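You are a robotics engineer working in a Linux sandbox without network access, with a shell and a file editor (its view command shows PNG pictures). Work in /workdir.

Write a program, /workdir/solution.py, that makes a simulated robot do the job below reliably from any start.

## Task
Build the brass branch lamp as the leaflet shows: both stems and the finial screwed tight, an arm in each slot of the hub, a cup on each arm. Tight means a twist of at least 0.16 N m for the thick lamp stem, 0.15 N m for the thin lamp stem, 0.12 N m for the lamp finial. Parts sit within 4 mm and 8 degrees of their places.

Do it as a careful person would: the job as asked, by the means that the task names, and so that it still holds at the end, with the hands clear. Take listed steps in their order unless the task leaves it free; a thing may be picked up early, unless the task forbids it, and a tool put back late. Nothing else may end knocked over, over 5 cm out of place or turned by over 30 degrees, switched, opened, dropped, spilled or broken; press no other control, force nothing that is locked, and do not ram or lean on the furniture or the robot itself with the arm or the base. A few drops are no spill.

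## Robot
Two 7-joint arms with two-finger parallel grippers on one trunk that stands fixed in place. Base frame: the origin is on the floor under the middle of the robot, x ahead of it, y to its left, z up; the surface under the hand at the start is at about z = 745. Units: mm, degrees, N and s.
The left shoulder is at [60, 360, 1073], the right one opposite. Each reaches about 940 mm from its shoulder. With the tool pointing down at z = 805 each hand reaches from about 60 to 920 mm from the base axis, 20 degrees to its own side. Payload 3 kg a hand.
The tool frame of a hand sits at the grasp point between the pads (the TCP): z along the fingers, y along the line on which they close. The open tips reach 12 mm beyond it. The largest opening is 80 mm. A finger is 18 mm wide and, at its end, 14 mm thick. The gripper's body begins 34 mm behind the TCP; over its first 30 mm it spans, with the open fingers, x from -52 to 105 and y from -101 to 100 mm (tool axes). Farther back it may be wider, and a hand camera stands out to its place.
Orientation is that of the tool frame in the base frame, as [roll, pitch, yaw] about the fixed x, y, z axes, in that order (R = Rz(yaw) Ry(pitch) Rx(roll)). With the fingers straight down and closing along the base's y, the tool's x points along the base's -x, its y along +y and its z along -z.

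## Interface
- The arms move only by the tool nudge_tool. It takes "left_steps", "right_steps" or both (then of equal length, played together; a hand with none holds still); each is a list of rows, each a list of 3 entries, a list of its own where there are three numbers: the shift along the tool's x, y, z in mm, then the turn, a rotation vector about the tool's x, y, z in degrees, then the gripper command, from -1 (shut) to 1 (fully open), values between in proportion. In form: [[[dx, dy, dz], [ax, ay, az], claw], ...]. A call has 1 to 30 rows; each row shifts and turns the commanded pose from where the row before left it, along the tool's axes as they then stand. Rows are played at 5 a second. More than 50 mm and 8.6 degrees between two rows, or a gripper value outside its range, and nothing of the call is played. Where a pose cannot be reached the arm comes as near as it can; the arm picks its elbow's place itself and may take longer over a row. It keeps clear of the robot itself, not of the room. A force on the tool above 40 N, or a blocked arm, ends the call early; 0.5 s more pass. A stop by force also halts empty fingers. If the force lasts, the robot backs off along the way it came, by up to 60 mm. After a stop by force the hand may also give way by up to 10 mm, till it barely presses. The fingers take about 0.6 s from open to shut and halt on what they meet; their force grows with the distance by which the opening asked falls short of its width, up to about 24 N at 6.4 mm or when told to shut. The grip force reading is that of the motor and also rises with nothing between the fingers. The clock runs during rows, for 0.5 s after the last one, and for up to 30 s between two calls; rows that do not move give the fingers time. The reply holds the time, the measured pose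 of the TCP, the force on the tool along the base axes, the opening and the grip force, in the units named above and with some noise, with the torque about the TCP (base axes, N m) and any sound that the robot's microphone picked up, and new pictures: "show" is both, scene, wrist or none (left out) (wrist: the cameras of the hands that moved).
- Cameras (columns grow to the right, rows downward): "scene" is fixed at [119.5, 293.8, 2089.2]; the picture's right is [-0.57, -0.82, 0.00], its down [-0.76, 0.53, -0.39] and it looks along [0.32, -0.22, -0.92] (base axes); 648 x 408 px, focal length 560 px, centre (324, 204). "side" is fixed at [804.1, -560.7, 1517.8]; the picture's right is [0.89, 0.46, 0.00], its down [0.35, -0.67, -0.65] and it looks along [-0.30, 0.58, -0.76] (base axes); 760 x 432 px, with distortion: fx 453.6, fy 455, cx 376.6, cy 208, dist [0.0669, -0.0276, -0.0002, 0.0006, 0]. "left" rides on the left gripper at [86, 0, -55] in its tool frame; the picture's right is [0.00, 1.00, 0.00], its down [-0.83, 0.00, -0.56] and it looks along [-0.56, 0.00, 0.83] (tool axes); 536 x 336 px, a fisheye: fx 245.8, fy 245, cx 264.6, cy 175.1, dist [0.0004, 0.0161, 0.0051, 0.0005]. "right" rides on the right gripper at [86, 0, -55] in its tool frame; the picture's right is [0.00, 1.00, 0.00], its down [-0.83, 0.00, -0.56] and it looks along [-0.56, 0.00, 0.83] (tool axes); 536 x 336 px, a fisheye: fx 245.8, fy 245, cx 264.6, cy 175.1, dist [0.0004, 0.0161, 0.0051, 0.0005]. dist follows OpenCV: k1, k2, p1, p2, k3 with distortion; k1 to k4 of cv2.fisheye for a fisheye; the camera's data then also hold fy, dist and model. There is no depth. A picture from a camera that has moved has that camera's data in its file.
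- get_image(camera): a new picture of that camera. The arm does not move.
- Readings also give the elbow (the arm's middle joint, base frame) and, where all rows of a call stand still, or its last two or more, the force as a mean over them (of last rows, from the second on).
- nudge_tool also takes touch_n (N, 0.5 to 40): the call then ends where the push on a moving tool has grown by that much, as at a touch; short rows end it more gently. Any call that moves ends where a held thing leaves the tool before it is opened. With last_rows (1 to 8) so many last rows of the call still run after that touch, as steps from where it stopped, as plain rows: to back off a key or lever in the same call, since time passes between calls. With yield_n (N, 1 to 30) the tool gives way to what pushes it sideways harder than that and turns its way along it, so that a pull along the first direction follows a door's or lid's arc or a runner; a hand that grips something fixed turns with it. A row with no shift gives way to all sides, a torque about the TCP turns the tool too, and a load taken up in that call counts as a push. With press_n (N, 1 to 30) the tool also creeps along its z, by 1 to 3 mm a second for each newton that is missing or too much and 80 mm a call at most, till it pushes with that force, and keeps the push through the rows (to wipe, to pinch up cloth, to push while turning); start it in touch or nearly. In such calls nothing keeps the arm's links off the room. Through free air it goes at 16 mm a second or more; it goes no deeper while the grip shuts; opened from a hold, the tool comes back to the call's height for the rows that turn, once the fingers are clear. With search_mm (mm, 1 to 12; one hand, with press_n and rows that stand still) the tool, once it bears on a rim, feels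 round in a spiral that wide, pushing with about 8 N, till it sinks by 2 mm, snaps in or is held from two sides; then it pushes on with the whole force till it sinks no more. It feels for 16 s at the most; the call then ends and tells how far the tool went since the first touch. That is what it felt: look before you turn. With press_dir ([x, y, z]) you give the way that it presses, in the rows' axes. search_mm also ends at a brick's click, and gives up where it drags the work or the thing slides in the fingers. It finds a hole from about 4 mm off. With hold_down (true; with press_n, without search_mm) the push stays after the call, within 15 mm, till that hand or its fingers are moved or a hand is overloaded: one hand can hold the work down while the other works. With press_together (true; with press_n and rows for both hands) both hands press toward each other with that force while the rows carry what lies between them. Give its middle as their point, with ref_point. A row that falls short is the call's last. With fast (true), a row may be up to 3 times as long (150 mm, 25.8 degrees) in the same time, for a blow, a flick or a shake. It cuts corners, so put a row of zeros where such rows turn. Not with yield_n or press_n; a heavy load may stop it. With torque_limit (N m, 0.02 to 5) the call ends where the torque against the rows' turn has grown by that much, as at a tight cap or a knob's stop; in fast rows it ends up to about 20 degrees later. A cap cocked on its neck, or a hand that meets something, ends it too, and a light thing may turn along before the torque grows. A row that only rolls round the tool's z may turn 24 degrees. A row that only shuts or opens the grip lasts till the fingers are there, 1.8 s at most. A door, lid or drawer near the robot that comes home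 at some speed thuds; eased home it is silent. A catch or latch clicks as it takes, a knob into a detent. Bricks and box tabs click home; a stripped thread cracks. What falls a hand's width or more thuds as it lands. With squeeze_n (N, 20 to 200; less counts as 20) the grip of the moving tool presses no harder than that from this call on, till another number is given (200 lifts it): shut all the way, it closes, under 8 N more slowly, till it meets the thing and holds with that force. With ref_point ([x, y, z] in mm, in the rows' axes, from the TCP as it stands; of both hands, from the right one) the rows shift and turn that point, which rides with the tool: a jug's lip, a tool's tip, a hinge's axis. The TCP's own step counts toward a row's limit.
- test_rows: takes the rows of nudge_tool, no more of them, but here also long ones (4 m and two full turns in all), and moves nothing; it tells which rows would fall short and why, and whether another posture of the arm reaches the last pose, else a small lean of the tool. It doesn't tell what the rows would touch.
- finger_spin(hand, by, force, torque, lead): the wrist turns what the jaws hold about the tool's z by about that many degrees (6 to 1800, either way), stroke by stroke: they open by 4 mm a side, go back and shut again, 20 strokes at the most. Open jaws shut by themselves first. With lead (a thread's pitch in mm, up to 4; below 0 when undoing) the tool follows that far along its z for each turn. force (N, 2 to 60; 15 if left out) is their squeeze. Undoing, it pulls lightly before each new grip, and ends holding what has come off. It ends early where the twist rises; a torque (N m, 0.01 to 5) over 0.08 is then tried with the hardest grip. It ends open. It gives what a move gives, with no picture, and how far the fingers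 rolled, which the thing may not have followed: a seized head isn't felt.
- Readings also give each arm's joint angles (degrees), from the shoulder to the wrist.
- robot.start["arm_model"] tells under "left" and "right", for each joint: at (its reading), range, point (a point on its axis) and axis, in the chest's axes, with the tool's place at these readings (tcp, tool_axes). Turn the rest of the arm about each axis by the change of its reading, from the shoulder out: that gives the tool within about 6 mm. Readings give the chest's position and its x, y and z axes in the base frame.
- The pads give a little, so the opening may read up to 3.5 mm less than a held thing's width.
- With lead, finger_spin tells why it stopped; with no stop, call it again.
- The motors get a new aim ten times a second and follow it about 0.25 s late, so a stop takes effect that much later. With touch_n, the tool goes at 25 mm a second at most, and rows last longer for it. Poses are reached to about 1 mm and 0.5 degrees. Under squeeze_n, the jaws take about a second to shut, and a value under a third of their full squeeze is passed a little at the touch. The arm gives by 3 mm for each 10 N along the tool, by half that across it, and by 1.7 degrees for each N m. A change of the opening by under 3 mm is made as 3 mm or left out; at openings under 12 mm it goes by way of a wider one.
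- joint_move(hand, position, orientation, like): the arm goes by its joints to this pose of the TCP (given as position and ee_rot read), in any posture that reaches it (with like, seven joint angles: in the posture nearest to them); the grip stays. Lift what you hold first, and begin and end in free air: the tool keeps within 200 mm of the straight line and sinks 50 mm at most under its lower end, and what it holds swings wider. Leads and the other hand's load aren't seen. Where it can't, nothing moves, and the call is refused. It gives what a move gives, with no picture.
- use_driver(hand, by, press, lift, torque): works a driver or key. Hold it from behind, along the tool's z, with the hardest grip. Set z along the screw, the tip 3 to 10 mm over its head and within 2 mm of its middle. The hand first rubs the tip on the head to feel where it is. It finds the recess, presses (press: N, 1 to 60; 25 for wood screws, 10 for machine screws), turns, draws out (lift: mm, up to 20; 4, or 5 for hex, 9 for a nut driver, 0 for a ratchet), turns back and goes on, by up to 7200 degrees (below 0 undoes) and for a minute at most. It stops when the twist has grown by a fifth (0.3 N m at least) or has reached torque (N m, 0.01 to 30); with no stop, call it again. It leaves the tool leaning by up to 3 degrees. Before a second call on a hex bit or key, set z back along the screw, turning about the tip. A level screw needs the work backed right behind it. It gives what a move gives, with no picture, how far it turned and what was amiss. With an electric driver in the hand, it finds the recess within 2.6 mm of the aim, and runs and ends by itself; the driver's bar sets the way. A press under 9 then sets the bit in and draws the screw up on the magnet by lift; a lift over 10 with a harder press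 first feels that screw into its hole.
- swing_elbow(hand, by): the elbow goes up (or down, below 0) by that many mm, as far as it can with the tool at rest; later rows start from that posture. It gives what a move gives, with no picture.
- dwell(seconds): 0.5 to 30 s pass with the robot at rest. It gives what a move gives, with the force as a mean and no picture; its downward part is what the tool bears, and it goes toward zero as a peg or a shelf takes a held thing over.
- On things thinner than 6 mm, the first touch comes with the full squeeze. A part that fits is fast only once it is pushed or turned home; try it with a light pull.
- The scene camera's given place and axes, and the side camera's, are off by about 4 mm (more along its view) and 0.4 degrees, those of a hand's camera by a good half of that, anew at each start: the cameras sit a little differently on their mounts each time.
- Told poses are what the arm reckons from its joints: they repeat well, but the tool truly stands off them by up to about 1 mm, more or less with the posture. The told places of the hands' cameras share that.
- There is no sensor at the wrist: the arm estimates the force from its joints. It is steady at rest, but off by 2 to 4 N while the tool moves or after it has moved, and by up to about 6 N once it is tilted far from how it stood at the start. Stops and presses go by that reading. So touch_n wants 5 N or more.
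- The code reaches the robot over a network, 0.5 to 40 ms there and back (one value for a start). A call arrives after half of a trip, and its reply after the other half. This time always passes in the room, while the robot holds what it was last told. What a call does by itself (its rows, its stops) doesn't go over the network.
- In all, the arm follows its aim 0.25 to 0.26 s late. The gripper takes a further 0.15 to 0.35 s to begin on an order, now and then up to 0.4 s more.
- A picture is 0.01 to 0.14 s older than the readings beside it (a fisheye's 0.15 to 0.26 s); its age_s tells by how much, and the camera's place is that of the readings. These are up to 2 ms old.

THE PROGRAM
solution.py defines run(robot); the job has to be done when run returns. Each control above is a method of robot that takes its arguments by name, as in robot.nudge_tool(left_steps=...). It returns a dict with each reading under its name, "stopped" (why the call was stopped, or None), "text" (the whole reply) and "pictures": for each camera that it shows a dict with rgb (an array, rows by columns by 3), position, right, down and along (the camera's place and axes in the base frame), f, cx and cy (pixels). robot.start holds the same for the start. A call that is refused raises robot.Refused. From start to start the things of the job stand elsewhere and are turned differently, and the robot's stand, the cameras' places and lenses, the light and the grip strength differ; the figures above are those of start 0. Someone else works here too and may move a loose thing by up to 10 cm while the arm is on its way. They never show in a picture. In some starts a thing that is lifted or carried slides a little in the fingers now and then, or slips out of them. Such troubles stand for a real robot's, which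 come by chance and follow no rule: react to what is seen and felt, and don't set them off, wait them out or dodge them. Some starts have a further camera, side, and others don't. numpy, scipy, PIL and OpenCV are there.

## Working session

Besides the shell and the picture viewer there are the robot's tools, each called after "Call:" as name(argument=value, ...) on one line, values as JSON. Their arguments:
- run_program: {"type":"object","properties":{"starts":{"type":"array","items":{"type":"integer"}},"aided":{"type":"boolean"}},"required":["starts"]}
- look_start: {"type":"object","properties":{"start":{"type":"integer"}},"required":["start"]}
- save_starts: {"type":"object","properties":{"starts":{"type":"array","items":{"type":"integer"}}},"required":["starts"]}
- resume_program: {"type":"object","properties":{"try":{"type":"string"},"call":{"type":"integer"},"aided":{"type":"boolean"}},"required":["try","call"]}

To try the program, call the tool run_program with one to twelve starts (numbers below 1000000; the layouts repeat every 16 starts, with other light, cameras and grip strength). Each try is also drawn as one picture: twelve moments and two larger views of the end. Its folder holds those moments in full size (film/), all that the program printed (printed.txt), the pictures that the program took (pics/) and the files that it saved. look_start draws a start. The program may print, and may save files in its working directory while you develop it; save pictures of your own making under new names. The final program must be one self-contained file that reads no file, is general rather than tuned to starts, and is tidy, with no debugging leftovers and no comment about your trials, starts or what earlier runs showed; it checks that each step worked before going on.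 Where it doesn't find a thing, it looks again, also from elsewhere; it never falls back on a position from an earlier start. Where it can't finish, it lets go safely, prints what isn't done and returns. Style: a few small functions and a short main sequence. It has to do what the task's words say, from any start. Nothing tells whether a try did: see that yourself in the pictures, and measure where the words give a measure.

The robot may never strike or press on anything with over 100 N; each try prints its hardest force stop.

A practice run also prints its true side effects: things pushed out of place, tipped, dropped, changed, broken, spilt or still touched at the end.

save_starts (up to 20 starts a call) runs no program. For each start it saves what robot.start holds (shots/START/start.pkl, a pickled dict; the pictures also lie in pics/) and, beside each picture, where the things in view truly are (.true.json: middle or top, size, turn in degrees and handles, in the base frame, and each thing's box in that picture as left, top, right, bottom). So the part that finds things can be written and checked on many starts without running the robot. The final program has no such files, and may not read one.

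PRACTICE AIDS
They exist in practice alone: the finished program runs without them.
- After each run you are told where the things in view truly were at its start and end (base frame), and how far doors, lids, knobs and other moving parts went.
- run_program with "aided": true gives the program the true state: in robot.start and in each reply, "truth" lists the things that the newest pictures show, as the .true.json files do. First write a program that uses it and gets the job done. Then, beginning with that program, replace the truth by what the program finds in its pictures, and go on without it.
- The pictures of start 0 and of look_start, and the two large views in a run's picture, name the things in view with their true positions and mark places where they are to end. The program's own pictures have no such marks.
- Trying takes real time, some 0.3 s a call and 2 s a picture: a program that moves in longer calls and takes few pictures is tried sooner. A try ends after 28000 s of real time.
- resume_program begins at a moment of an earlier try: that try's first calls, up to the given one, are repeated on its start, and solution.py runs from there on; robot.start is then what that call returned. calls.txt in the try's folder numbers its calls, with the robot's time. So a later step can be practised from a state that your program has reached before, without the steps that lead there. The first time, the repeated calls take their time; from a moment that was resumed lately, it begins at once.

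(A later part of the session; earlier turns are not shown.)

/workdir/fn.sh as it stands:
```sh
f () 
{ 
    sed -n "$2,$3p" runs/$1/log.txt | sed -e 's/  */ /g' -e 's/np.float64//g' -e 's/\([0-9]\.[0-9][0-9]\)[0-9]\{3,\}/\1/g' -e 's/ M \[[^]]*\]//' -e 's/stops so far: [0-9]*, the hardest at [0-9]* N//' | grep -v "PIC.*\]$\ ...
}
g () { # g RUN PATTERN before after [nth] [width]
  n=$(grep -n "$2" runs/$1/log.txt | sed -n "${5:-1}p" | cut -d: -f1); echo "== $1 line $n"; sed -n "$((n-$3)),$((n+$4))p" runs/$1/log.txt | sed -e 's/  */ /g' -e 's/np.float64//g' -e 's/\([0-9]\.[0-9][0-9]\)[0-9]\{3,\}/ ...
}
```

Call:
run_program(starts=[181,188,190,191])

```text
start 181: the program ran to its end; ended at 1358 s after 618 calls; force stops 0; side effects: none; picture: runs/046_start181/film.png
truly, at the start (base frame, mm): slotted lamp hub middle [600.0, -84.0, 764.0], turned -139.0 degrees; lamp arm middle [428.0, 395.0, 755.0], turned -134.0 degrees; lamp arm middle [506.0, 277.0, 776.0], turned -90.0 degrees; lamp arm middle [561.0, 277.0, 776.0], turned -90.0 degrees; lamp arm middle [468.0, 168.0, 758.0], turned -114.0 degrees; lamp arm middle [671.0, 277.0, 776.0], turned -90.0 degrees; wick cup middle [433.0, -257.0, 766.0], turned -170.0 degrees; wick cup middle [625.0, -272.0, 766.0], turned 94.0 degrees; wick cup middle [420.0, -146.0, 766.0], turned 34.0 degrees; wick cup middle [504.0, -216.0, 766.0], turned -180.0 degrees; wick cup middle [628.0, -164.0, 766.0], turned 180.0 degrees; top dish middle [541.0, 409.0, 765.0], turned -90.0 degrees; thick lamp stem middle [510.0, -165.0, 770.0], turned 64.0 degrees; thin lamp stem middle [463.0, -35.0, 765.0], turned 142.0 degrees; lamp finial middle [481.0, -105.0, 765.0], turned -9.0 degrees; lamp foot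 middle [591.0, 79.0, 773.0], turned -90.0 degrees
truly, at the end (base frame, mm): slotted lamp hub middle [591.0, 79.0, 856.0], turned 126.0 degrees; lamp arm middle [573.0, 25.0, 870.0], turned -108.0 degrees; lamp arm middle [637.0, 45.0, 870.0], turned -36.0 degrees; lamp arm middle [574.0, 133.0, 870.0], turned 108.0 degrees; lamp arm middle [637.0, 112.0, 870.0], turned 36.0 degrees; lamp arm middle [534.0, 79.0, 870.0], turned 180.0 degrees; wick cup middle [563.0, -7.0, 895.0], turned 89.0 degrees; wick cup middle [500.0, 79.0, 895.0], turned -55.0 degrees; wick cup middle [563.0, 165.0, 895.0], turned 16.0 degrees; wick cup middle [664.0, 25.0, 895.0], turned 124.0 degrees; wick cup middle [665.0, 132.0, 895.0], turned 163.0 degrees; top dish middle [591.0, 79.0, 941.0], turned -27.0 degrees; thick lamp stem middle [591.0, 79.0, 830.0], turned 53.0 degrees; thin lamp stem middle [591.0, 79.0, 914.0], turned 87.0 degrees; lamp finial middle [591.0, 79.0, 977.0], turned 36.0 degrees; teacloth middle [595.0, 583.0, 768.0], its own corners [[562.0, 568.0, 745.0], [631.0, 512.0, 746.0], [675.0, 652.0, 746.0], [505.0, 635.0, 746.0]], 29% lying open
The lamp is built.

start 188: the program ran to its end; ended at 1334 s after 640 calls; force stops 0; side effects: none; picture: runs/046_start188/film.png
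truly, at the start (base frame, mm): slotted lamp hub middle [592.0, -41.0, 764.0], turned 166.0 degrees; lamp arm middle [459.0, 142.0, 758.0], turned -123.0 degrees; lamp arm middle [424.0, 320.0, 757.0], turned -25.0 degrees; lamp arm middle [561.0, 327.0, 776.0], turned -90.0 degrees; lamp arm middle [616.0, 327.0, 776.0], turned -90.0 degrees; lamp arm middle [690.0, 358.0, 767.0], turned -125.0 degrees; wick cup middle [540.0, -160.0, 766.0], turned 67.0 degrees; wick cup middle [417.0, -212.0, 766.0], turned -157.0 degrees; wick cup middle [667.0, -230.0, 766.0], turned 128.0 degrees; wick cup middle [499.0, -233.0, 766.0], turned 134.0 degrees; wick cup middle [630.0, -153.0, 766.0], turned -54.0 degrees; top dish middle [524.0, 452.0, 765.0], turned -154.0 degrees; thick lamp stem middle [475.0, 0.0, 770.0], turned 66.0 degrees; thin lamp stem middle [674.0, -64.0, 765.0], turned 12.0 degrees; lamp finial middle [444.0, -73.0, 765.0], turned 37.0 degrees; lamp foot middle [591.0, 129.0, 773.0], turned -90.0 degrees
truly, at the end (base frame, mm): slotted lamp hub middle [590.0, 129.0, 856.0], turned -21.0 degrees; lamp arm middle [634.0, 93.0, 870.0], turned -39.0 degrees; lamp arm middle [570.0, 75.0, 870.0], turned -111.0 degrees; lamp arm middle [574.0, 183.0, 870.0], turned 105.0 degrees; lamp arm middle [637.0, 160.0, 870.0], turned 33.0 degrees; lamp arm middle [533.0, 131.0, 870.0], turned 177.0 degrees; wick cup middle [558.0, 44.0, 895.0], turned 124.0 degrees; wick cup middle [566.0, 216.0, 895.0], turned 123.0 degrees; wick cup middle [661.0, 72.0, 895.0], turned -93.0 degrees; wick cup middle [499.0, 133.0, 895.0], turned -92.0 degrees; wick cup middle [666.0, 179.0, 895.0], turned 15.0 degrees; top dish middle [589.0, 129.0, 941.0], turned -96.0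 degrees; thick lamp stem middle [589.0, 129.0, 830.0], turned -92.0 degrees; thin lamp stem middle [589.0, 129.0, 914.0], turned 69.0 degrees; lamp finial middle [589.0, 129.0, 977.0], turned 86.0 degrees; teacloth middle [595.0, 633.0, 768.0], its own corners [[562.0, 618.0, 745.0], [631.0, 562.0, 746.0], [675.0, 702.0, 746.0], [505.0, 685.0, 746.0]], 29% lying open
Setback: the cup was not gripped
The lamp is built.

start 190: the program ran to its end; ended at 1475 s after 709 calls; force stops 0; side effects: none; picture: runs/046_start190/film.png
truly, at the start (base frame, mm): slotted lamp hub middle [663.0, -46.0, 764.0], turned -65.0 degrees; lamp arm middle [420.0, 213.0, 767.0], turned 97.0 degrees; lamp arm middle [417.0, 132.0, 757.0], turned -57.0 degrees; lamp arm middle [518.0, 279.0, 758.0], turned 9.0 degrees; lamp arm middle [616.0, 277.0, 776.0], turned -90.0 degrees; lamp arm middle [671.0, 277.0, 776.0], turned -90.0 degrees; wick cup middle [440.0, -201.0, 766.0], turned -179.0 degrees; wick cup middle [574.0, -178.0, 766.0], turned 53.0 degrees; wick cup middle [659.0, -179.0, 766.0], turned 45.0 degrees; wick cup middle [475.0, -290.0, 766.0], turned 127.0 degrees; wick cup middle [581.0, -271.0, 766.0], turned -90.0 degrees; top dish middle [527.0, 398.0, 765.0], turned -27.0 degrees; thick lamp stem middle [516.0, -38.0, 770.0], turned -121.0 degrees; thin lamp stem middle [593.0, -110.0, 765.0], turned 38.0 degrees; lamp finial middle [664.0, -270.0, 765.0], turned 172.0 degrees; lamp foot middle [591.0, 79.0, 773.0], turned -90.0 degrees
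truly, at the end (base frame, mm): slotted lamp hub middle [589.0, 79.0, 856.0], turned -91.0 degrees; lamp arm middle [574.0, 133.0, 870.0], turned 107.0 degrees; lamp arm middle [635.0, 45.0, 870.0], turned -37.0 degrees; lamp arm middle [571.0, 25.0, 870.0], turned -109.0 degrees; lamp arm middle [636.0, 111.0, 870.0], turned 35.0 degrees; lamp arm middle [533.0, 80.0, 870.0], turned 179.0 degrees; wick cup middle [564.0, 166.0, 895.0], turned -164.0 degrees; wick cup middle [664.0, 131.0, 895.0], turned 124.0 degrees; wick cup middle [499.0, 81.0, 895.0], turned 52.0 degrees; wick cup middle [560.0, -7.0, 895.0], turned 52.0 degrees; wick cup middle [662.0, 24.0, 895.0], turned -93.0 degrees; top dish middle [589.0, 79.0, 941.0], turned 56.0 degrees; thick lamp stem middle [589.0, 79.0, 830.0], turned -102.0 degrees; thin lamp stem middle [589.0, 79.0, 914.0], turned -100.0 degrees; lamp finial middle [589.0, 79.0, 977.0], turned -94.0 degrees; teacloth middle [595.0, 583.0, 768.0], its own corners [[562.0, 568.0, 745.0], [631.0, 512.0, 746.0], [675.0, 652.0, 746.0], [505.0, 635.0, 746.0]], 29% lying open
Setback: the left arm was stopped on its way
Setback: the cup was not gripped
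The lamp is built.

start 191: the program ran to its end; ended at 1498 s after 718 calls; force stops 0; side effects: none; picture: runs/046_start191/film.png
truly, at the start (base frame, mm): slotted lamp hub middle [585.0, -103.0, 764.0], turned 3.0 degrees; lamp arm middle [479.0, 161.0, 758.0], turned 134.0 degrees; lamp arm middle [556.0, 227.0, 776.0], turned -90.0 degrees; lamp arm middle [611.0, 227.0, 776.0], turned -90.0 degrees; lamp arm middle [688.0, 289.0, 758.0], turned 107.0 degrees; lamp arm middle [468.0, 116.0, 756.0], turned -27.0 degrees; wick cup middle [470.0, -339.0, 766.0], turned 165.0 degrees; wick cup middle [696.0, -239.0, 766.0], turned -109.0 degrees; wick cup middle [710.0, -164.0, 766.0], turned -8.0 degrees; wick cup middle [597.0, -183.0, 766.0], turned -97.0 degrees; wick cup middle [687.0, -323.0, 766.0], turned 55.0 degrees; top dish middle [591.0, 359.0, 765.0], turned -90.0 degrees; thick lamp stem middle [518.0, -178.0, 770.0], turned 127.0 degrees; thin lamp stem middle [628.0, -245.0, 765.0], turned 130.0 degrees; lamp finial middle [472.0, -276.0, 765.0], turned 104.0 degrees; lamp foot middle [641.0, 29.0, 773.0], turned -90.0 degrees
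truly, at the end (base frame, mm): slotted lamp hub middle [640.0, 28.0, 856.0], turned -90.0 degrees; lamp arm middle [623.0, 82.0, 870.0], turned 108.0 degrees; lamp arm middle [686.0, -5.0, 870.0], turned -36.0 degrees; lamp arm middle [686.0, 61.0, 870.0], turned 36.0 degrees; lamp arm middle [583.0, 28.0, 870.0], turned 180.0 degrees; lamp arm middle [622.0, -26.0, 870.0], turned -108.0 degrees; wick cup middle [612.0, -58.0, 895.0], turned -162.0 degrees; wick cup middle [549.0, 28.0, 895.0], turned -163.0 degrees; wick cup middle [713.0, -25.0, 895.0], turned 126.0 degrees; wick cup middle [612.0, 115.0, 895.0], turned -125.0 degrees; wick cup middle [714.0, 81.0, 895.0], turned 155.0 degrees; top dish middle [640.0, 28.0, 941.0], turned 146.0 degrees; thick lamp stem middle [640.0, 28.0, 830.0], turned 51.0 degrees; thin lamp stem middle [640.0, 28.0, 914.0], turned 80.0 degrees; lamp finial middle [640.0, 28.0, 977.0], turned 43.0 degrees; teacloth middle [645.0, 533.0, 768.0], its own corners [[612.0, 518.0, 745.0], [681.0, 462.0, 746.0], [725.0, 602.0, 746.0], [555.0, 584.0, 746.0]], 29% lying open
Setback: the arm was not gripped
Setback: the left arm was stopped on its way
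The lamp is built.
```

```bash
cd /workdir && cp v/final_d.py solution.py && . ./fn.sh; g 046_start190 "TROUBLE" 12 1 1 330; g 046_start191 "TROUBLE" 14 1 2 330
```

```text
== 046_start190 line 994
 #482 l t1146.1 [ 370. -201.2 888.1] [180.0, -0.2, 127.0] F [ 0. -1.4 -0.1] w 17.8 0.1 q [ 60 29 1 106 -1 45 9] 
 #483 l t1147.1 [ 439.4 -200.4 838.7] [-179.9, -0.3, 127.0] F [ 0.4 -1.7 0.6] w 17.8 0.0 q [55 39 1 97 -1 44 3] 
 #484 l PIC 143
 see support 0.74 moved ((0.58), (0.67))
 cup [ 439.4 -200.5 752.9] yaw 19.4 tilt 0.2
 #485 l t1148.9 [ 439.6 -200.8 804.2] [179.8, 0.2, 127.0] F [0.6 0. 1.5] w 55.9 0.2 q [55 43 1 96 -1 40 4] 
 #486 l t1151.2 [ 439.9 -200.7 778.9] [179.8, 0.2, 127.0] F [ 0.3 -1.3 1.6] w 55.9 0.0 q [55 46 1 95 -1 38 4] 
 short 0.6 low False
 #487 l t1152.8 [ 440. -200.7 778.8] [179.9, 0.2, 127.0] F [ 0.2 -1.4 1.7] w 42.9 21.7 q [55 46 1 95 -1 38 4] 
 width 42.9 nominal 42
 #488 l t1154.0 [ 439.8 -200.8 814.2] [179.9, 0.4, 127.0] F [ 1.1 -0.8 -0.9] w 27.5 0.0 q [55 42 1 97 -1 41 4] stopped in row 3 (left hand): the held thing left the tool; the comman 
TROUBLE the left arm was stopped on its way
 #489 l t1154.9 [ 439.9 -200.9 814.1] [179.8, 0.4, 127.0] F [ 1.1 -0.8 -0.9] w 0.0 17.6 q [55 42 1 97 -1 41 4] 
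== 046_start191 line 1301
 cup [ 710.8 -165.1 787.1] yaw 9.8 tilt 0.2
seat cup right [713.1 -25.2 882.2] yaw 179.8 tilt 0.0
 #606 r t1320.8 [ 710.3 -295. 814.4] [-180.0, -0.1, -170.2] F [-0.5 -1.2 0.6] w 42.5 37.2 q [ 5 38 1 103 0 39 -4] 
 #607 r t1324.9 [713.6 35.2 970.2] [179.9, -0.1, -0.4] F [ 0. 0.9 -0.3] w 42.5 37.2 q [ 30 47 2 63 -2 70 -148] 
 #608 r PIC 194
 lamp right support 0.86 105 moved [0. 0.3 0. ] to [640.5 28.3]
 hold cup support 0.73 42 change [ 0.4 0.3 -0.4] [0.4 0.1 0.1]
 cup [713.4 35.2 943.8] yaw 179.6 tilt 0.1
 peek left rating 1.9 cost 9.6 eye [465.8 41. 942.9] tilt 22
REFUSED [ 4.4 12.2 30. 126.6 -31.4 24.8 44.3]
 #609 l t1332.6 [589.6 161.1 998.1] [163.8, 8.1, 134.0] F [ 0.7 1.8 -0.2] w 80.0 0.1 q [ -3 3 25 130 -23 35 -5] 
 #610 l t1333.5 [589. 144.5 994.8] [164.5, 10.2, 137.1] F [0.9 0.7 0.2] w 80.0 0.1 q [ -2 4 25 130 -24 34 0] left hand out of reach, approached as far as the arm can: row 2 (row 2: the arm would meet the other arm; short by 8.0 mm and 2.0 degrees)
TROUBLE the left arm was stopped on its way
 #611 l t1334.4 [589.3 144.6 994.8] [164.5, 10.2, 137.0] F [ 0.9 0.8 -0.1] w 80.0 0.1 q [ -2 4 25 130 -24 34 0] 
```

```bash
cd /workdir && . ./fn.sh; g 046_start188 "TROUBLE" 14 1 1 230; g 046_start190 "TROUBLE" 14 1 2 230;  g 046_start191 "TROUBLE" 14 1 1 230; cat devlog.py | head -50
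```

```text
== 046_start188 line 1148
 #536 l t1179.1 [ 486.5 421.4 1071.1] [-179.7, 0.0, -147.5] F [ 0.7 -0.4 0.9] w 56.8 0.1 q [ -8 -20 0 140 0 60 24] 
 #537 r t1181.4 [ 666.7 -230.8 839.5] [179.9, -0.1, -109.7] F [ 1.3 -1.5 -1.7] w 80.0 0.1 q [ 11 31 1 112 -1 38 -58] 
 #538 r PIC 169
 see support 0.77 moved ((1.15), (3.29))
 cup [ 666.1 -229.8 752.9] yaw 1.7 tilt 0.1
 #539 r t1183.2 [ 666.1 -229.9 803.7] [-179.9, 0.1, -106.3] F [ 1. -3.2 0.3] w 56.0 0.0 q [ 11 35 1 111 -1 34 -61] 
 #540 r t1185.5 [ 666.7 -229.6 778.4] [-179.9, 0.0, -106.4] F [ 3.1 -1.7 0.8] w 56.0 0.1 q [ 11 38 1 110 -2 32 -60] 
 short 0.8 low False
 #541 r t1186.6 [ 666.7 -229.6 778.3] [-179.9, 0.0, -106.3] F [ 3.1 -1.9 0.7] w 0.0 16.0 q [ 11 38 1 110 -2 32 -60] 
 width 0.0 nominal 42
 #542 r t1187.7 [ 666.7 -229.6 778.3] [-179.9, 0.0, -106.3] F [ 3.1 -1.9 0.7] w 14.0 0.1 q [ 11 38 1 110 -2 32 -60] 
 #543 r t1188.8 [ 666.2 -229.9 837.8] [-180.0, 0.0, -106.4] F [ 1.7 -0.5 0.3] w 14.0 0.1 q [ 10 31 2 112 -2 37 -60] 
TROUBLE the cup was not gripped
 #544 l t1189.8 [ 487.1 419.8 1070.9] [-179.9, 0.0, -147.6] F [ 1.2 -1.1 0.9] w 56.8 0.3 q [ -8 -20 0 140 0 60 24] 
== 046_start190 line 1208
 #571 l t1265.8 [ 486.9 419.8 1071.1] [179.9, 0.2, 62.9] F [ 1.2 -1.4 -1.7] w 56.4 0.1 q [ -9 -20 1 140 0 60 -126] 
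 #572 r t1266.7 [624. -19.9 974.1] [179.9, 22.2, -105.1] F [-1.4 1.5 2.3] w 79.9 0.0 q [ 32 19 -3 112 29 36 -67] 
 #573 r t1269.7 [ 658.7 -178.4 838.6] [-179.9, -0.1, 168.0] F [0.3 1.3 2. ] w 79.9 0.2 q [ 17 32 0 110 0 38 29] 
 #574 r PIC 174
 see support 0.73 moved ((0.16), (1.92))
 cup [ 659. -178.9 752.8] yaw 26.0 tilt 0.3
 #575 r t1271.5 [ 658.6 -179. 804.1] [179.9, 0.4, 169.9] F [-0.2 0.7 2.8] w 55.9 0.1 q [ 17 36 0 110 0 34 27] 
 #576 r t1273.8 [ 658.6 -179.4 778.9] [180.0, 0.3, 169.9] F [-1.2 0.6 1.3] w 55.9 0.0 q [ 17 39 0 109 0 32 27] 
 short 0.6 low False
 #577 r t1275.3 [ 658.7 -179.3 779.1] [180.0, 0.3, 170.3] F [-1.2 0.3 1.6] w 0.0 15.6 q [ 17 39 0 109 0 32 27] 
 width 0.0 nominal 42
 #578 r t1276.5 [ 658.7 -179.3 779. ] [180.0, 0.3, 170.3] F [-1.2 0.3 1.7] w 14.0 0.0 q [ 17 39 0 109 0 32 27] 
 #579 r t1277.6 [ 658.9 -179.4 838.9] [179.9, 0.4, 170.3] F [0.5 0.5 2.6] w 14.0 0.0 q [ 17 32 0 111 0 37 27] 
TROUBLE the cup was not gripped
 #580 l t1278.5 [ 487.6 419.3 1071. ] [-180.0, 0.1, 62.8] F [-0.5 -1.7 -0.5] w 56.4 0.1 q [ -9 -20 1 140 0 60 -125] 
== 046_start191 line 655
fetch arm [622.8 83.6 870.2] yaw 107.8 tilt 0.0 direct [array([2.7, 2.1, 1.7, 1.5, 1.3]), array([inf, inf, inf, inf, inf])]
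pick arm left hold 43 cost 34.6 [688.2 290.7 758.3] yaw 107.2 tilt 90.1
 #300 r t844.0 [ 487.9 -420. 1070.3] [-179.9, 0.2, -62.3] F [0.5 0.6 0. ] w 18.0 0.0 q [ -8 -20 0 140 0 60 -126] 
 #301 l t845.7 [683.6 297.2 826.2] [-179.4, -3.9, 98.2] F [ 0.4 -0.3 0.6] w 79.3 0.0 q [ 6 34 1 108 -6 39 -71] 
 #302 l PIC 97
 see support 0.87 moved ((1.57), (0.27))
 arm [688.2 289.1 758.4] yaw 107.0 tilt 90.1
 #303 l t848.0 [682.3 297.3 792. ] [-179.2, -3.9, 98.1] F [0.8 1.3 0.7] w 30.5 0.0 q [ 6 38 0 108 -7 36 -70] 
 #304 l t849.4 [682.9 298.2 785.3] [-179.2, -3.9, 98.1] F [ 0.4 -0.4 0.7] w 30.5 0.1 q [ 6 39 1 107 -7 36 -70] stopped in row 4 (left hand): the force on the tool changed by as much 
 #305 l t850.4 [682.6 298.3 785.3] [-179.2, -3.9, 98.1] F [ 0.6 -0.8 1. ] w 30.5 0.0 q [ 6 39 1 108 -7 36 -70] stopped in row 2 (left hand): the force on the tool changed by as much 
 short 20.4 low True
 #306 l t851.5 [683.3 293.5 845.9] [-179.2, -3.9, 98.1] F [ 0.1 -0.4 -1.4] w 30.5 0.1 q [ 6 32 1 108 -6 42 -70] 
TROUBLE the arm was not gripped
 #307 l t852.4 [683.4 293.5 845.5] [-179.2, -3.9, 98.1] F [ 0.2 -0.4 -1.4] w 30.5 0.0 q [ 6 32 1 108 -6 42 -70] 
np.set_printoptions(precision=1,suppress=True,linewidth=190)
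import sys; LOG=sys.stdout if globals().get('LOGNAME')=='/dev/stdout' else open(globals().get('LOGNAME','log.txt'),'w')
CALLS=[0]; LASTTRUTH=[[]]
def log(*a): print(*a,file=LOG,flush=True)
def brief(T):
    return '%s yaw %.1f tilt %.1f'%(np.round(T[:3,3],1),np.degrees(np.arctan2(T[1,0],T[0,0])),np.degrees(np.arccos(np.clip(T[2,2],-1,1))))
def log_reply(h,r):
    if r is h.robot.start: return
    CALLS[0]+=1
    if r.get('truth'): LASTTRUTH[0]=r['truth']
    extra=[l for l in r['text'].split('\n') if not l.startswith(('left_','right_','chest','t:','stopped')) and 'joints allow' not in l and 'picture' not in l and not l.startswith('truth')]
    log('    #%d %s t%.1f'%(CALLS[0],h.name[0],r['t']),h.pose[:3,3],r[h.name+'_ee_rot'],'F',h.force,'M',r[h.name+'_wrist_torque'],'w',h.width,r[h.name+'_grasp_force'],'q',h.joints.round().astype(int),'PIC' if r.get('pictures') else '',(r['stopped'] or '')[:70],' | '.join(extra)[:300])
NPIC=[0]
def log_picture(h,p):
    CALLS[0]+=1; NPIC[0]+=1
    if p is None: return
    d=inverse(h.pose@MOUNT)@pose(np.transpose([p[x] for x in ("right","down","along")]),p["position"])
    log('    #%d %s PIC %d'%(CALLS[0],h.name[0],NPIC[0]),d[:3,3],np.round(10*rotation_vector(d)))
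def tru(part,tag=''):
    c=apply(part.pose,part.shape.middle); k=part.shape.name.split()[0]
    ts=[t for t in LASTTRUTH[0] if k in t['name'].replace('lamp ','').split()]
    t=min(ts,key=lambda t:norm(np.array(t['centre'])-c)) if ts else None
    log('  ',tag,part.shape.name,brief(part.pose),*(('| middle-truth',c-t['centre'],'true yaw',t['yaw'],'tilt',t['tilt']) if t else ()))
def log_bench(b):
    log('board',b.board)
    for p in b.lamp+b.loose: tru(p,'survey')
def checkpoint(b):
    import pickle
    names={id(p):i for i,p in enumerate(b.lamp)}
    st=dict(board=b.board,cams=[h.camera_error for h in b.hands],open=[h.opening for h in b.hands],loose=[(p.shape.name,p.pose) for p in b.loose],lamp=[(p.shape.name,p.offset,names.get(id(p.carrier))) for p in b.lamp],model=b.hands[0].robot.start['arm_model'])
    log('CHECKPOINT call',CALLS[0],'lamp',len(b.lamp),'YAWS',[t['yaw'] for k in ('foot','thick','hub','thin','finial') for t in LASTTRUTH[0] if k in t['name'] and norm(np.array(t['centre'][:2])-b.lamp[0].pose[:2,3])<8])
    if globals().get('LOGNAME') is None: pickle.dump(st,open('state%d.pkl'%CALLS[0],'wb'))
def on_trouble(b): pass
```

```bash
cd /workdir && cat > /tmp/cmp.py <<'EOF'
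import sys,difflib
def load(r):
    L=[l.split() for l in open(f'runs/{r}/calls.txt') if l[0].isdigit()]
    t=[0]+[float(l[1]) for l in L]
    return [l[3] for l in L],[round(b-a,1) for a,b in zip(t,t[1:])],t[1:]
for n in (181,188):
    for r in ('045','046'):
        k,d,t=load(f'{r}_start{n}')
        print(n,r)
        for i in range(len(k)):
            if k[i]=='finger_spin' and k[i+1]!='finger_spin':
                j=i
                while k[j-1]=='finger_spin': j-=1
                print('   ',j+1,d[j:i+1],'then',[(k[x][:1],d[x]) for x in range(i+1,i+8)])
EOF
python3 /tmp/cmp.py; grep -l "stops so far: [1-9]" runs/04[34]*/log.txt runs/03*/log.txt 2>/dev/null | head; for f in $(grep -l "stops so far: [1-9]" runs/0[34]*/log.txt 2>/dev/null); do echo $f; grep -n -m1 "stops so far: [1-9]" $f | sed 's/  */ /g' | cut -c1-330; done | head -40
```

```text
181 045
    64 [65.8, 25.9] then [('n', 1.6), ('n', 3.6), ('n', 1.1), ('n', 1.1), ('j', 2.6), ('j', 1.2), ('g', 0.4)]
    138 [62.1, 58.6] then [('n', 1.1), ('n', 2.8), ('n', 1.1), ('n', 1.1), ('j', 5.0), ('j', 2.3), ('g', 0.3)]
    212 [66.4, 62.7, 35.3] then [('n', 1.2), ('n', 3.9), ('n', 1.0), ('n', 1.1), ('j', 2.3), ('j', 2.5), ('g', 0.4)]
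    621 [12.4] then [('n', 1.1), ('n', 3.5), ('n', 1.0), ('n', 1.1), ('j', 2.9), ('j', 0.9), ('g', 0.3)]
181 046
    64 [65.9, 25.7] then [('n', 1.7), ('n', 3.1), ('n', 1.1), ('n', 1.2), ('j', 2.5), ('j', 1.3), ('g', 0.3)]
    138 [64.7, 47.7] then [('n', 1.1), ('n', 2.7), ('n', 1.0), ('n', 1.1), ('j', 4.5), ('j', 2.3), ('g', 0.4)]
    204 [66.3, 63.1, 36.0] then [('n', 1.1), ('n', 3.9), ('n', 1.2), ('n', 1.1), ('j', 2.4), ('j', 2.4), ('g', 0.3)]
    605 [12.4] then [('n', 1.5), ('n', 3.3), ('n', 0.9), ('n', 1.2), ('j', 2.8), ('j', 2.9), ('g', 0.3)]
188 045
    65 [72.2] then [('n', 1.6), ('n', 3.5), ('n', 1.1), ('n', 1.1), ('j', 4.6), ('j', 1.2), ('g', 0.3)]
    144 [62.0, 50.0] then [('n', 1.1), ('n', 2.7), ('n', 1.1), ('n', 1.1), ('j', 4.4), ('j', 2.4), ('g', 0.3)]
    216 [63.2, 59.8, 34.2] then [('n', 0.9), ('n', 2.3), ('n', 1.1), ('n', 1.1), ('j', 2.6), ('j', 2.3), ('g', 0.3)]
    599 [12.2] then [('n', 1.1), ('n', 2.7), ('n', 0.9), ('n', 1.1), ('j', 2.8), ('j', 0.8), ('g', 0.3)]
188 046
    65 [72.2] then [('n', 1.6), ('n', 3.1), ('n', 1.1), ('n', 1.1), ('j', 4.6), ('j', 1.2), ('g', 0.3)]
    145 [61.6, 43.0] then [('n', 1.1), ('n', 2.7), ('n', 1.1), ('n', 1.1), ('j', 3.9), ('j', 2.4), ('g', 0.3)]
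    216 [63.1, 59.7, 34.2] then [('n', 0.9), ('n', 3.5), ('n', 1.1), ('n', 1.1), ('j', 2.7), ('j', 2.3), ('g', 0.3)]
    627 [11.9] then [('n', 1.1), ('n', 2.7), ('n', 1.1), ('n', 1.1), ('j', 2.8), ('j', 0.9), ('g', 0.2)]
runs/039_start134/log.txt
runs/039_start134/log.txt
1788: #836 l t1643.8 [543.7 -10.2 785.3] [-169.2, -36.6, 7.7] F [-0.3 -2.1 0.2] M [0.32, 0.13, 0.16] w 21.8 38.0 q [ 44 36 -1 114 -72 36 -64] stopped in row 1 (left hand): the force on the tool passed its limit a stops so far: 1, the hardest at 40 N
```

```bash
cd /workdir && grep -c "stops so far" runs/039_start134/log.txt; cat > /tmp/seq.py <<'EOF'
import sys
def load(r):
    L=[l.split() for l in open(f'runs/{r}/calls.txt') if l[0].isdigit()]
    t=[0]+[float(l[1]) for l in L]
    return [l[3] for l in L],[round(b-a,1) for a,b in zip(t,t[1:])],t[1:]
import difflib
for n in (181,188):
    a,da,_=load(f'045_start{n}'); b,db,_=load(f'046_start{n}')
    print(n)
    for op,i1,i2,j1,j2 in difflib.SequenceMatcher(None,a,b,autojunk=False).get_opcodes():
        if op!='equal': print('  ',op,i1+1,i2,j1+1,j2,' '.join(f'{a[i][0]}{da[i]}' for i in range(i1,min(i2,i1+14))),'|',' '.join(f'{b[i][0]}{db[i]}' for i in range(j1,min(j2,j1+14))))
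EOF
python3 /tmp/seq.py; cat > solution.py <<'EOF'
def run(robot):
    print([l for l in robot.start["text"].split("\n") if "stop" in l or "position" in l or "_force" in l])
EOF
```

```text
104
181
   insert 89 88 89 90  | n2.5 n1.0
   delete 132 133 134 133 n2.5 n0.8 | 
   delete 159 163 159 158 g0.9 g0.6 n1.3 n1.5 n1.3 | 
   replace 167 168 162 162 g0.7 g0.7 | n3.7
   delete 185 186 179 178 j3.1 n4.0 | 
   delete 229 229 221 220 n1.6 | 
   delete 304 305 295 294 n2.6 n0.7 | 
   delete 307 308 296 295 n3.0 n0.7 | 
   insert 362 361 349 349  | n1.2
   delete 369 370 357 356 j3.9 g0.4 | 
   delete 408 408 394 393 g0.4 | 
   insert 412 411 397 397  | g0.3
   delete 465 465 451 450 g0.3 | 
   replace 468 470 453 453 n0.8 n1.5 n0.7 | g0.3
   delete 498 554 481 480 g0.3 g0.7 g0.6 g0.7 n1.5 n0.9 g0.3 g0.7 n1.5 j2.4 j1.5 j2.2 g0.3 n1.5 | 
   insert 592 591 518 573  | j1.9 g0.3 n1.5 n2.3 n1.7 n1.9 g0.3 j3.2 j2.9 g0.3 n1.4 j3.4 g0.3 n4.7
   insert 608 607 590 591  | g0.3 g0.6
188
   insert 104 103 104 105  | n0.7 n1.1
   delete 107 107 109 108 j4.2 | 
   delete 172 172 173 172 n3.8 | 
   insert 356 355 356 356  | j1.1
   insert 413 412 414 414  | n1.1
   delete 414 414 416 415 j2.4 | 
   insert 475 474 476 477  | n1.0 n1.3
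   insert 481 480 484 502  | n1.5 j2.3 j1.5 j3.1 g0.3 n1.4 n2.3 n1.6 n1.1 g0.3 j3.0 g0.3 j3.4 g0.3
   delete 516 516 538 537 j5.1 | 
   insert 522 521 543 547  | n1.1 n1.0 n0.9 j2.3 j1.4
   replace 528 528 554 554 n4.3 | j1.3
   insert 530 529 556 557  | j1.9 j3.0
   insert 531 530 559 560  | j1.3 j0.9
   insert 532 531 562 562  | j1.7
   replace 533 534 564 564 n1.8 n1.3 | j1.3
   insert 536 535 566 567  | j3.8 j1.9
   replace 537 538 569 570 n1.5 n1.1 | j1.7 j2.9
   delete 540 542 572 571 g0.7 n1.6 j2.1 | 
   delete 558 559 587 586 g0.8 g0.6 | 
   insert 569 568 596 596  | j2.2
```

Call:
resume_program(try="045_start188", call=220)

```text
start 188: the program ran to its end; ended at 683 s after 0 calls; force stops 0; side effects: samai finial is still touched; picture: runs/047_start188/film.png
truly, at the start (base frame, mm): slotted lamp hub middle [592.0, -41.0, 764.0], turned 166.0 degrees; lamp arm middle [459.0, 142.0, 758.0], turned -123.0 degrees; lamp arm middle [424.0, 320.0, 757.0], turned -25.0 degrees; lamp arm middle [561.0, 327.0, 776.0], turned -90.0 degrees; lamp arm middle [616.0, 327.0, 776.0], turned -90.0 degrees; lamp arm middle [690.0, 358.0, 767.0], turned -125.0 degrees; wick cup middle [540.0, -160.0, 766.0], turned 67.0 degrees; wick cup middle [417.0, -212.0, 766.0], turned -157.0 degrees; wick cup middle [667.0, -230.0, 766.0], turned 128.0 degrees; wick cup middle [499.0, -233.0, 766.0], turned 134.0 degrees; wick cup middle [630.0, -153.0, 766.0], turned -54.0 degrees; top dish middle [524.0, 452.0, 765.0], turned -154.0 degrees; thick lamp stem middle [475.0, 0.0, 770.0], turned 66.0 degrees; thin lamp stem middle [674.0, -64.0, 765.0], turned 12.0 degrees; lamp finial middle [444.0, -73.0, 765.0], turned 37.0 degrees; lamp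 foot middle [591.0, 129.0, 773.0], turned -90.0 degrees
truly, at the end (base frame, mm): slotted lamp hub middle [591.0, 129.0, 856.0], turned -21.0 degrees; lamp arm middle [459.0, 142.0, 758.0], turned -123.0 degrees; lamp arm middle [423.0, 320.0, 757.0], turned -24.0 degrees; lamp arm middle [561.0, 327.0, 776.0], turned -90.0 degrees; lamp arm middle [616.0, 327.0, 776.0], turned -90.0 degrees; lamp arm middle [690.0, 358.0, 767.0], turned -125.0 degrees; wick cup middle [540.0, -160.0, 766.0], turned 67.0 degrees; wick cup middle [417.0, -212.0, 766.0], turned -157.0 degrees; wick cup middle [667.0, -230.0, 766.0], turned 128.0 degrees; wick cup middle [499.0, -233.0, 766.0], turned 134.0 degrees; wick cup middle [630.0, -153.0, 766.0], turned -54.0 degrees; top dish middle [590.0, 129.0, 941.0], turned -95.0 degrees; thick lamp stem middle [591.0, 129.0, 830.0], turned -91.0 degrees; thin lamp stem middle [591.0, 129.0, 914.0], turned 70.0 degrees; lamp finial middle [591.0, 129.0, 977.0], turned 88.0 degrees; lamp foot middle [591.0, 129.0, 773.0], turned -90.0 degrees
['left_position: [487.1, 419.8, 1070.9]', 'left_force: [-0.3, -0.1, 1.2]', 'left_grasp_force: 0.0', 'right_position: [590.4, 129.0, 983.1]', 'right_force: [1.4, -0.8, -2.0]', 'right_grasp_force: 21.0', 'chest position: [-0.0, 0.1, 1073.1]']
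```

Call:
resume_program(try="045_start188", call=430)

```text
start 188: the program ran to its end; ended at 1041 s after 0 calls; force stops 1, the hardest at 40 N; side effects: samai arm is still touched; picture: runs/048_start188/film.png
truly, at the start (base frame, mm): slotted lamp hub middle [592.0, -41.0, 764.0], turned 166.0 degrees; lamp arm middle [459.0, 142.0, 758.0], turned -123.0 degrees; lamp arm middle [424.0, 320.0, 757.0], turned -25.0 degrees; lamp arm middle [561.0, 327.0, 776.0], turned -90.0 degrees; lamp arm middle [616.0, 327.0, 776.0], turned -90.0 degrees; lamp arm middle [690.0, 358.0, 767.0], turned -125.0 degrees; wick cup middle [540.0, -160.0, 766.0], turned 67.0 degrees; wick cup middle [417.0, -212.0, 766.0], turned -157.0 degrees; wick cup middle [667.0, -230.0, 766.0], turned 128.0 degrees; wick cup middle [499.0, -233.0, 766.0], turned 134.0 degrees; wick cup middle [630.0, -153.0, 766.0], turned -54.0 degrees; top dish middle [524.0, 452.0, 765.0], turned -154.0 degrees; thick lamp stem middle [475.0, 0.0, 770.0], turned 66.0 degrees; thin lamp stem middle [674.0, -64.0, 765.0], turned 12.0 degrees; lamp finial middle [444.0, -73.0, 765.0], turned 37.0 degrees; lamp foot middle [591.0, 129.0, 773.0], turned -90.0 degrees
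truly, at the end (base frame, mm): slotted lamp hub middle [591.0, 129.0, 856.0], turned -21.0 degrees; lamp arm middle [635.0, 93.0, 870.0], turned -39.0 degrees; lamp arm middle [570.0, 76.0, 870.0], turned -111.0 degrees; lamp arm middle [576.0, 184.0, 870.0], turned 105.0 degrees; lamp arm middle [638.0, 160.0, 870.0], turned 33.0 degrees; lamp arm middle [572.0, -69.0, 970.0], turned -180.0 degrees; wick cup middle [540.0, -160.0, 766.0], turned 67.0 degrees; wick cup middle [417.0, -212.0, 766.0], turned -157.0 degrees; wick cup middle [667.0, -230.0, 766.0], turned 128.0 degrees; wick cup middle [499.0, -233.0, 766.0], turned 134.0 degrees; wick cup middle [630.0, -153.0, 766.0], turned -54.0 degrees; top dish middle [590.0, 129.0, 941.0], turned -95.0 degrees; thick lamp stem middle [590.0, 129.0, 830.0], turned -91.0 degrees; thin lamp stem middle [590.0, 129.0, 914.0], turned 70.0 degrees; lamp finial middle [590.0, 129.0, 977.0], turned 88.0 degrees; lamp foot middle [590.0, 129.0, 773.0], turned -90.0 degrees
['left_position: [487.2, 420.3, 1070.5]', 'left_force: [1.3, 0.2, 1.1]', 'left_grasp_force: 0.0', 'right_position: [609.1, -75.6, 948.5]', 'right_force: [-0.9, 0.4, -2.3]', 'right_grasp_force: 20.6', 'chest position: [-0.0, 0.2, 1073.1]', 'stops so far: 1, the hardest at 40 N']
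```

Call:
resume_program(try="045_start181", call=310)

```text
start 181: the program ran to its end; ended at 871 s after 0 calls; force stops 1, the hardest at 40 N; side effects: none; picture: runs/049_start181/film.png
truly, at the start (base frame, mm): slotted lamp hub middle [600.0, -84.0, 764.0], turned -139.0 degrees; lamp arm middle [428.0, 395.0, 755.0], turned -134.0 degrees; lamp arm middle [506.0, 277.0, 776.0], turned -90.0 degrees; lamp arm middle [561.0, 277.0, 776.0], turned -90.0 degrees; lamp arm middle [468.0, 168.0, 758.0], turned -114.0 degrees; lamp arm middle [671.0, 277.0, 776.0], turned -90.0 degrees; wick cup middle [433.0, -257.0, 766.0], turned -170.0 degrees; wick cup middle [625.0, -272.0, 766.0], turned 94.0 degrees; wick cup middle [420.0, -146.0, 766.0], turned 34.0 degrees; wick cup middle [504.0, -216.0, 766.0], turned -180.0 degrees; wick cup middle [628.0, -164.0, 766.0], turned 180.0 degrees; top dish middle [541.0, 409.0, 765.0], turned -90.0 degrees; thick lamp stem middle [510.0, -165.0, 770.0], turned 64.0 degrees; thin lamp stem middle [463.0, -35.0, 765.0], turned 142.0 degrees; lamp finial middle [481.0, -105.0, 765.0], turned -9.0 degrees; lamp foot middle [591.0, 79.0, 773.0], turned -90.0 degrees
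truly, at the end (base frame, mm): slotted lamp hub middle [591.0, 80.0, 856.0], turned 125.0 degrees; lamp arm middle [428.0, 395.0, 755.0], turned -134.0 degrees; lamp arm middle [637.0, 46.0, 870.0], turned -37.0 degrees; lamp arm middle [561.0, 277.0, 776.0], turned -90.0 degrees; lamp arm middle [638.0, 112.0, 870.0], turned 35.0 degrees; lamp arm middle [671.0, 277.0, 776.0], turned -90.0 degrees; wick cup middle [433.0, -257.0, 766.0], turned -170.0 degrees; wick cup middle [625.0, -272.0, 766.0], turned 94.0 degrees; wick cup middle [420.0, -146.0, 766.0], turned 34.0 degrees; wick cup middle [504.0, -216.0, 766.0], turned -180.0 degrees; wick cup middle [628.0, -164.0, 766.0], turned 180.0 degrees; top dish middle [592.0, 79.0, 941.0], turned -25.0 degrees; thick lamp stem middle [591.0, 79.0, 830.0], turned 51.0 degrees; thin lamp stem middle [591.0, 79.0, 914.0], turned -63.0 degrees; lamp finial middle [591.0, 79.0, 977.0], turned 38.0 degrees; lamp foot middle [591.0, 79.0, 773.0], turned -99.0 degrees
['left_position: [683.4, 200.4, 923.3]', 'left_force: [-1.0, 0.1, 2.2]', 'left_grasp_force: 0.2', 'right_position: [647.3, 38.9, 874.9]', 'right_force: [1.0, 0.1, -0.3]', 'right_grasp_force: 0.0', 'chest position: [-0.1, -0.1, 1073.2]', 'stops so far: 1, the hardest at 40 N']
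```

```bash
cd /workdir && cat > /tmp/seq2.py <<'EOF'
import sys
def load(r):
    L=[l.split() for l in open(f'runs/{r}/calls.txt') if l[0].isdigit()]
    t=[0]+[float(l[1]) for l in L]
    return [l[3] for l in L],[round(b-a,1) for a,b in zip(t,t[1:])],t[1:]
def show(r,a,b):
    k,d,t=load(r); print(r)
    for i in range(a-1,b,20): print('%4d'%(i+1),' '.join(f'{k[j][0]}{d[j]}' for j in range(i,min(i+20,b))))
show('045_start181',219,310); show('046_start181',211,300)
show('045_start188',223,430); show('046_start188',223,430)
EOF
python3 /tmp/seq2.py; . ./fn.sh; g 046_start181 "^pick arm" 1 22 1 170; grep -n "^pick arm\|^handover" runs/046_start188/log.txt | cut -c1-140 | tail -14
```

```text
045_start181
 219 j2.3 j2.5 g0.4 j2.0 j2.2 g0.3 j4.8 j3.2 j1.5 g0.3 n1.6 n2.3 n1.2 n0.7 n1.2 g0.3 j3.5 j2.3 n3.0 n2.5
 239 j2.5 n4.6 g0.3 g0.7 n2.5 n2.6 n1.1 n1.2 n1.1 g0.3 g0.7 n2.6 j2.9 n2.9 j3.5 j1.0 g0.3 g0.7 n1.8 n2.3
 259 n1.2 n0.9 n1.1 g0.4 g0.6 j3.0 j2.4 j1.1 g0.3 n1.7 j4.6 g0.3 n3.9 g0.4 n1.1 n1.3 g0.3 n2.6 n0.8 n0.7
 279 n1.0 g0.3 g0.7 n1.5 j2.6 j1.6 j2.0 j1.2 g0.3 n1.5 n2.4 n1.1 n1.1 g0.4 j2.6 j2.2 j1.3 g0.3 n1.9 j3.7
 299 g0.3 n4.4 g0.3 n1.7 n1.3 n2.6 n0.7 g0.3 n3.0 n0.7 n0.8 n1.1
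046_start181
 211 j2.4 j2.4 g0.3 j2.0 j2.7 g0.4 j3.7 j3.2 j2.1 g0.3 n2.2 n2.4 n1.1 n1.2 g0.3 j3.3 j2.3 n2.9 n2.6 j1.7
 231 n5.3 g0.4 g0.6 n1.7 n2.6 n1.1 n0.9 n1.2 g0.3 g0.6 n2.5 j2.8 n2.7 j3.4 j1.0 g0.4 g0.6 n1.2 n2.4 n0.9
 251 n1.1 n1.2 g0.3 g0.6 j2.9 j3.2 j1.8 g0.4 n1.8 j4.6 g0.3 n3.9 g0.3 n1.0 n1.3 g0.4 n2.3 n0.7 n1.0 n1.1
 271 g0.4 g0.6 n1.8 j2.7 j1.4 j2.0 j1.2 g0.4 n2.1 n2.4 n1.1 n1.2 g0.3 j2.5 j2.4 j1.4 g0.3 n1.8 j2.8 g0.3
 291 n4.3 g0.3 n1.4 n1.4 g0.3 n2.6 n1.1 g0.4 g1.0 n1.8
045_start188
 223 j2.6 j2.3 g0.3 j2.5 j2.1 g0.3 j4.9 j5.4 g0.3 n1.5 n2.3 n1.1 n1.2 g0.3 j1.6 j6.7 j1.0 g0.3 n2.7 j2.8
 243 g0.3 n3.9 g0.3 n1.0 n1.3 g0.3 n2.5 n1.1 g0.3 g0.9 n1.7 j3.3 j3.5 j1.7 g0.3 n1.5 n2.6 n1.1 n1.1 g0.3
 263 j4.8 j1.3 j2.2 n3.9 n1.3 j6.0 j1.0 g0.3 g0.7 n1.7 n2.5 n1.2 n1.1 n1.1 g0.3 g0.6 j3.3 j2.4 n3.5 j2.9
 283 j3.2 j3.3 g0.2 n2.0 j3.1 g0.3 n4.4 g0.3 n1.5 n1.3 g0.3 n2.9 n1.2 g0.3 g1.0 n1.7 j3.9 j3.2 j3.2 g0.3
 303 n1.5 n2.4 n1.1 n1.1 g0.3 j3.5 j3.7 j2.0 j3.0 n5.3 g0.3 g0.7 n1.2 n2.6 n1.5 n1.7 n1.1 g0.3 g0.6 j2.5
 323 j2.7 n1.4 j2.7 j0.9 g0.4 g0.6 n1.2 n2.5 n1.2 n1.1 n1.2 g0.3 g0.6 j3.0 j2.2 j1.6 g0.3 n1.8 j2.4 g0.3
 343 n3.9 g0.3 n1.1 n1.3 g0.3 n2.4 n1.5 g0.4 g0.6 n1.7 j2.0 j2.2 j1.0 g0.3 n2.1 n2.3 n1.1 n1.1 g0.3 j2.7
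 363 j2.3 n3.3 n1.9 j2.0 n3.7 g0.3 g0.6 n1.8 n2.3 n1.1 n0.9 n1.1 g0.3 g0.6 j4.4 n0.9 j2.4 g0.3 g0.6 n1.5
 383 n2.5 n1.1 n1.1 n1.1 g0.3 g0.7 j3.7 j1.9 j3.3 g0.3 n1.7 j4.1 g0.3 n3.8 g0.3 n1.1 n1.3 g0.3 n2.5 n1.1
 403 g0.3 g0.6 n1.5 j2.9 j3.5 g0.4 n1.8 n2.3 n1.1 n1.2 g0.3 j2.4 j2.2 j1.8 j2.6 n4.7 g0.3 g0.7 n1.7 n2.5
 423 n1.2 n1.1 n1.3 g0.3 g0.6 j4.1 n1.7 j1.1
046_start188
 223 j2.7 j2.3 g0.3 j2.5 j2.8 g0.3 j4.1 j5.5 g0.3 n2.0 n2.3 n0.9 n1.1 g0.3 j1.5 j6.7 j1.2 g0.3 n2.7 j2.7
 243 g0.3 n3.8 g0.3 n1.0 n1.4 g0.2 n2.3 n1.1 g0.3 g0.6 n1.6 j2.6 j3.4 j1.7 g0.3 n1.7 n2.8 n1.3 n1.1 g0.4
 263 j4.1 j1.3 j2.2 n3.9 n1.4 j5.2 j0.9 g0.2 g0.6 n1.8 n2.3 n1.1 n0.9 n1.1 g0.3 g0.6 j3.4 j2.3 n3.2 j2.9
 283 j3.3 j3.3 g0.3 n1.7 j3.0 g0.3 n4.3 g0.3 n1.4 n1.3 g0.3 n2.8 n1.2 g0.3 g0.9 n1.7 j3.1 j3.3 j3.2 g0.3
 303 n1.4 n2.3 n1.1 n1.2 g0.3 j3.0 j3.8 j1.4 j2.2 n5.4 g0.3 g0.6 n1.2 n2.5 n1.5 n0.9 n1.1 g0.3 g0.6 j2.3
 323 j1.9 n1.4 j2.0 j1.0 g0.3 g0.6 n1.2 n2.3 n1.1 n1.1 n1.2 g0.3 g0.6 j2.9 j1.5 j2.4 g0.3 n1.8 j2.4 g0.3
 343 n4.6 g0.3 n1.0 n1.3 g0.3 n2.5 n1.5 g0.3 g0.6 n1.6 j2.8 j1.2 j2.1 j1.1 g0.3 n1.9 n2.3 n1.2 n1.1 g0.3
 363 j2.5 j2.3 n3.3 n1.9 j2.7 n3.7 g0.3 g0.6 n1.7 n2.5 n1.2 n0.9 n1.1 g0.3 g0.6 j4.2 n0.7 j3.2 g0.3 g0.6
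 383 n2.2 n2.3 n1.1 n0.9 n1.1 g0.3 g0.6 j3.8 j1.1 j2.6 g0.3 n1.7 j4.1 g0.3 n3.9 g0.2 n1.1 n1.3 g0.4 n2.5
 403 n1.1 g0.3 g0.6 n1.8 j2.3 j3.6 g0.3 n2.3 n2.4 n1.2 n1.1 n1.1 g0.3 j3.9 j1.1 j1.8 n4.7 g0.3 g0.6 n1.4
 423 n2.5 n1.1 n1.9 n1.1 g0.3 g0.6 j4.0 n1.8
== 046_start181 line 459
fetch arm [639. 111.6 870.2] yaw 35.4 tilt 0.0 direct [array([2.5, 1.8, 1.4, 1.2, 1.2]), array([inf, inf, inf, inf, inf])]
pick arm left hold 43 cost 31.2 [468.4 166.7 758.3] yaw -113.9 tilt 90.0
 #217 r t712.7 [ 486.7 -421.3 1071. ] [179.8, 0.3, -157.8] F [ 1.8 1.3 -1.3] w 37.9 0.0 q [ -7 -20 -1 140 0 60 -30] 
 #218 l t715.9 [398. 288.9 826. ] [-179.1, -4.2, -122.9] F [-1.3 0.2 1.7] w 80.0 0.0 q [ 37 1 -23 165 18 16 53] 
 #219 l t718.0 [468. 159.6 826.6] [-179.3, -4.0, -122.8] F [0.1 0. 0.2] w 80.0 0.0 q [ 60 16 -31 145 30 24 60] 
 #220 l PIC 63
 see support 0.92 moved ((0.65), (0.21))
 arm [467.8 167.1 758.5] yaw -113.9 tilt 90.2
 #221 l t720.5 [466.3 155.8 791.1] [-179.4, -3.9, -123.3] F [-0.1 0.8 3.4] w 30.8 0.1 q [ 56 22 -24 143 38 21 53] 
 #222 l t722.9 [466. 154.4 766.1] [-179.4, -3.9, -123.3] F [-0.6 0.8 4.5] w 30.6 0.0 q [ 52 26 -20 141 43 19 50] 
 short 1.4 low True
 #223 l t724.0 [466.2 154.2 766.3] [-179.4, -3.9, -123.4] F [-2.3 2.5 5.1] w 16.8 39.4 q [ 52 26 -20 141 43 19 50] 
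 width 16.8 nominal 16.5
 #224 l t725.2 [465.7 154.2 799.3] [-179.5, -3.9, -123.3] F [-0.9 0.1 -0.5] w 16.8 39.5 q [ 57 20 -26 143 36 22 55] 
 #225 l PIC 64
 hold arm support 0.83 128 change [ 0.3 0.3 -1. ] [0.1 0.9 2.5]
 arm [468.1 166.6 791.5] yaw -114.3 tilt 90.1
handover left to hold 11 cost 22.4 [571.8 -70. 970. ] yaw 120.0 tilt 0.0
 #226 l t728.8 [465.5 283.8 910. ] [-179.6, -4.0, -123.5] F [-0.7 -1.3 1.3] w 16.8 40.1 q [ 33 -6 -24 153 2 34 64] 
 #227 l t731.1 [507.5 209.5 960.5] [127.1, 1.8, 152.9] F [-2.1 2.6 -2.6] w 16.8 40.6 q [ 44 4 -10 138 -60 65 49] 
 #228 l t734.0 [ 558.8 67.5 1078.3] [89.9, -8.9, 119.7] F [-3.1 2.3 1.3] w 16.8 39.7 q [ 53 9 -3 129 -98 83 39] 
253:handover left to hold 0 cost 13.6 [ 570.7 -170.   890. ] yaw -120.0 tilt 0.0
403:handover left to hold 0 cost 15.8 [570.7 -70.  890. ] yaw 0.0 tilt 0.0
485:pick arm left hold 0 cost 22.2 [616.2 325.7 776. ] yaw -90.1 tilt 1.9
544:pick arm left hold 18 cost 27.2 [458.5 140.7 758.5] yaw -123.4 tilt 90.0
562:handover left to hold 0 cost 20.2 [ 570.7 -170.   890. ] yaw 120.0 tilt 0.0
634:pick arm left hold 6 cost 33.8 [561.3 325.9 776.1] yaw -89.9 tilt 1.9
652:handover left to hold 11 cost 20.8 [570.7 -70.  890. ] yaw 90.0 tilt 0.0
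674:handover right to hold 2 cost 10.6 [ 570.7 -170.   890. ] yaw 90.0 tilt 0.0
740:pick arm right hold 50 cost 43.7 [425.7 319.2 758. ] yaw -25.0 tilt 90.1
759:handover right to hold 21 cost 26.9 [ 570.7  190.  1070. ] yaw -150.0 tilt 0.0
782:handover left to hold 2 cost 18.5 [ 570.7  190.  1070. ] yaw -150.0 tilt 0.0
846:pick arm left hold 12 cost 47.2 [689.2 356.9 767.1] yaw -124.3 tilt 13.9
865:handover left to hold 23 cost 28.1 [570.7 -70.  970. ] yaw 180.0 tilt 0.0
886:handover right to hold 1 cost 19.5 [570.7 -70.  970. ] yaw 180.0 tilt 0.0
```

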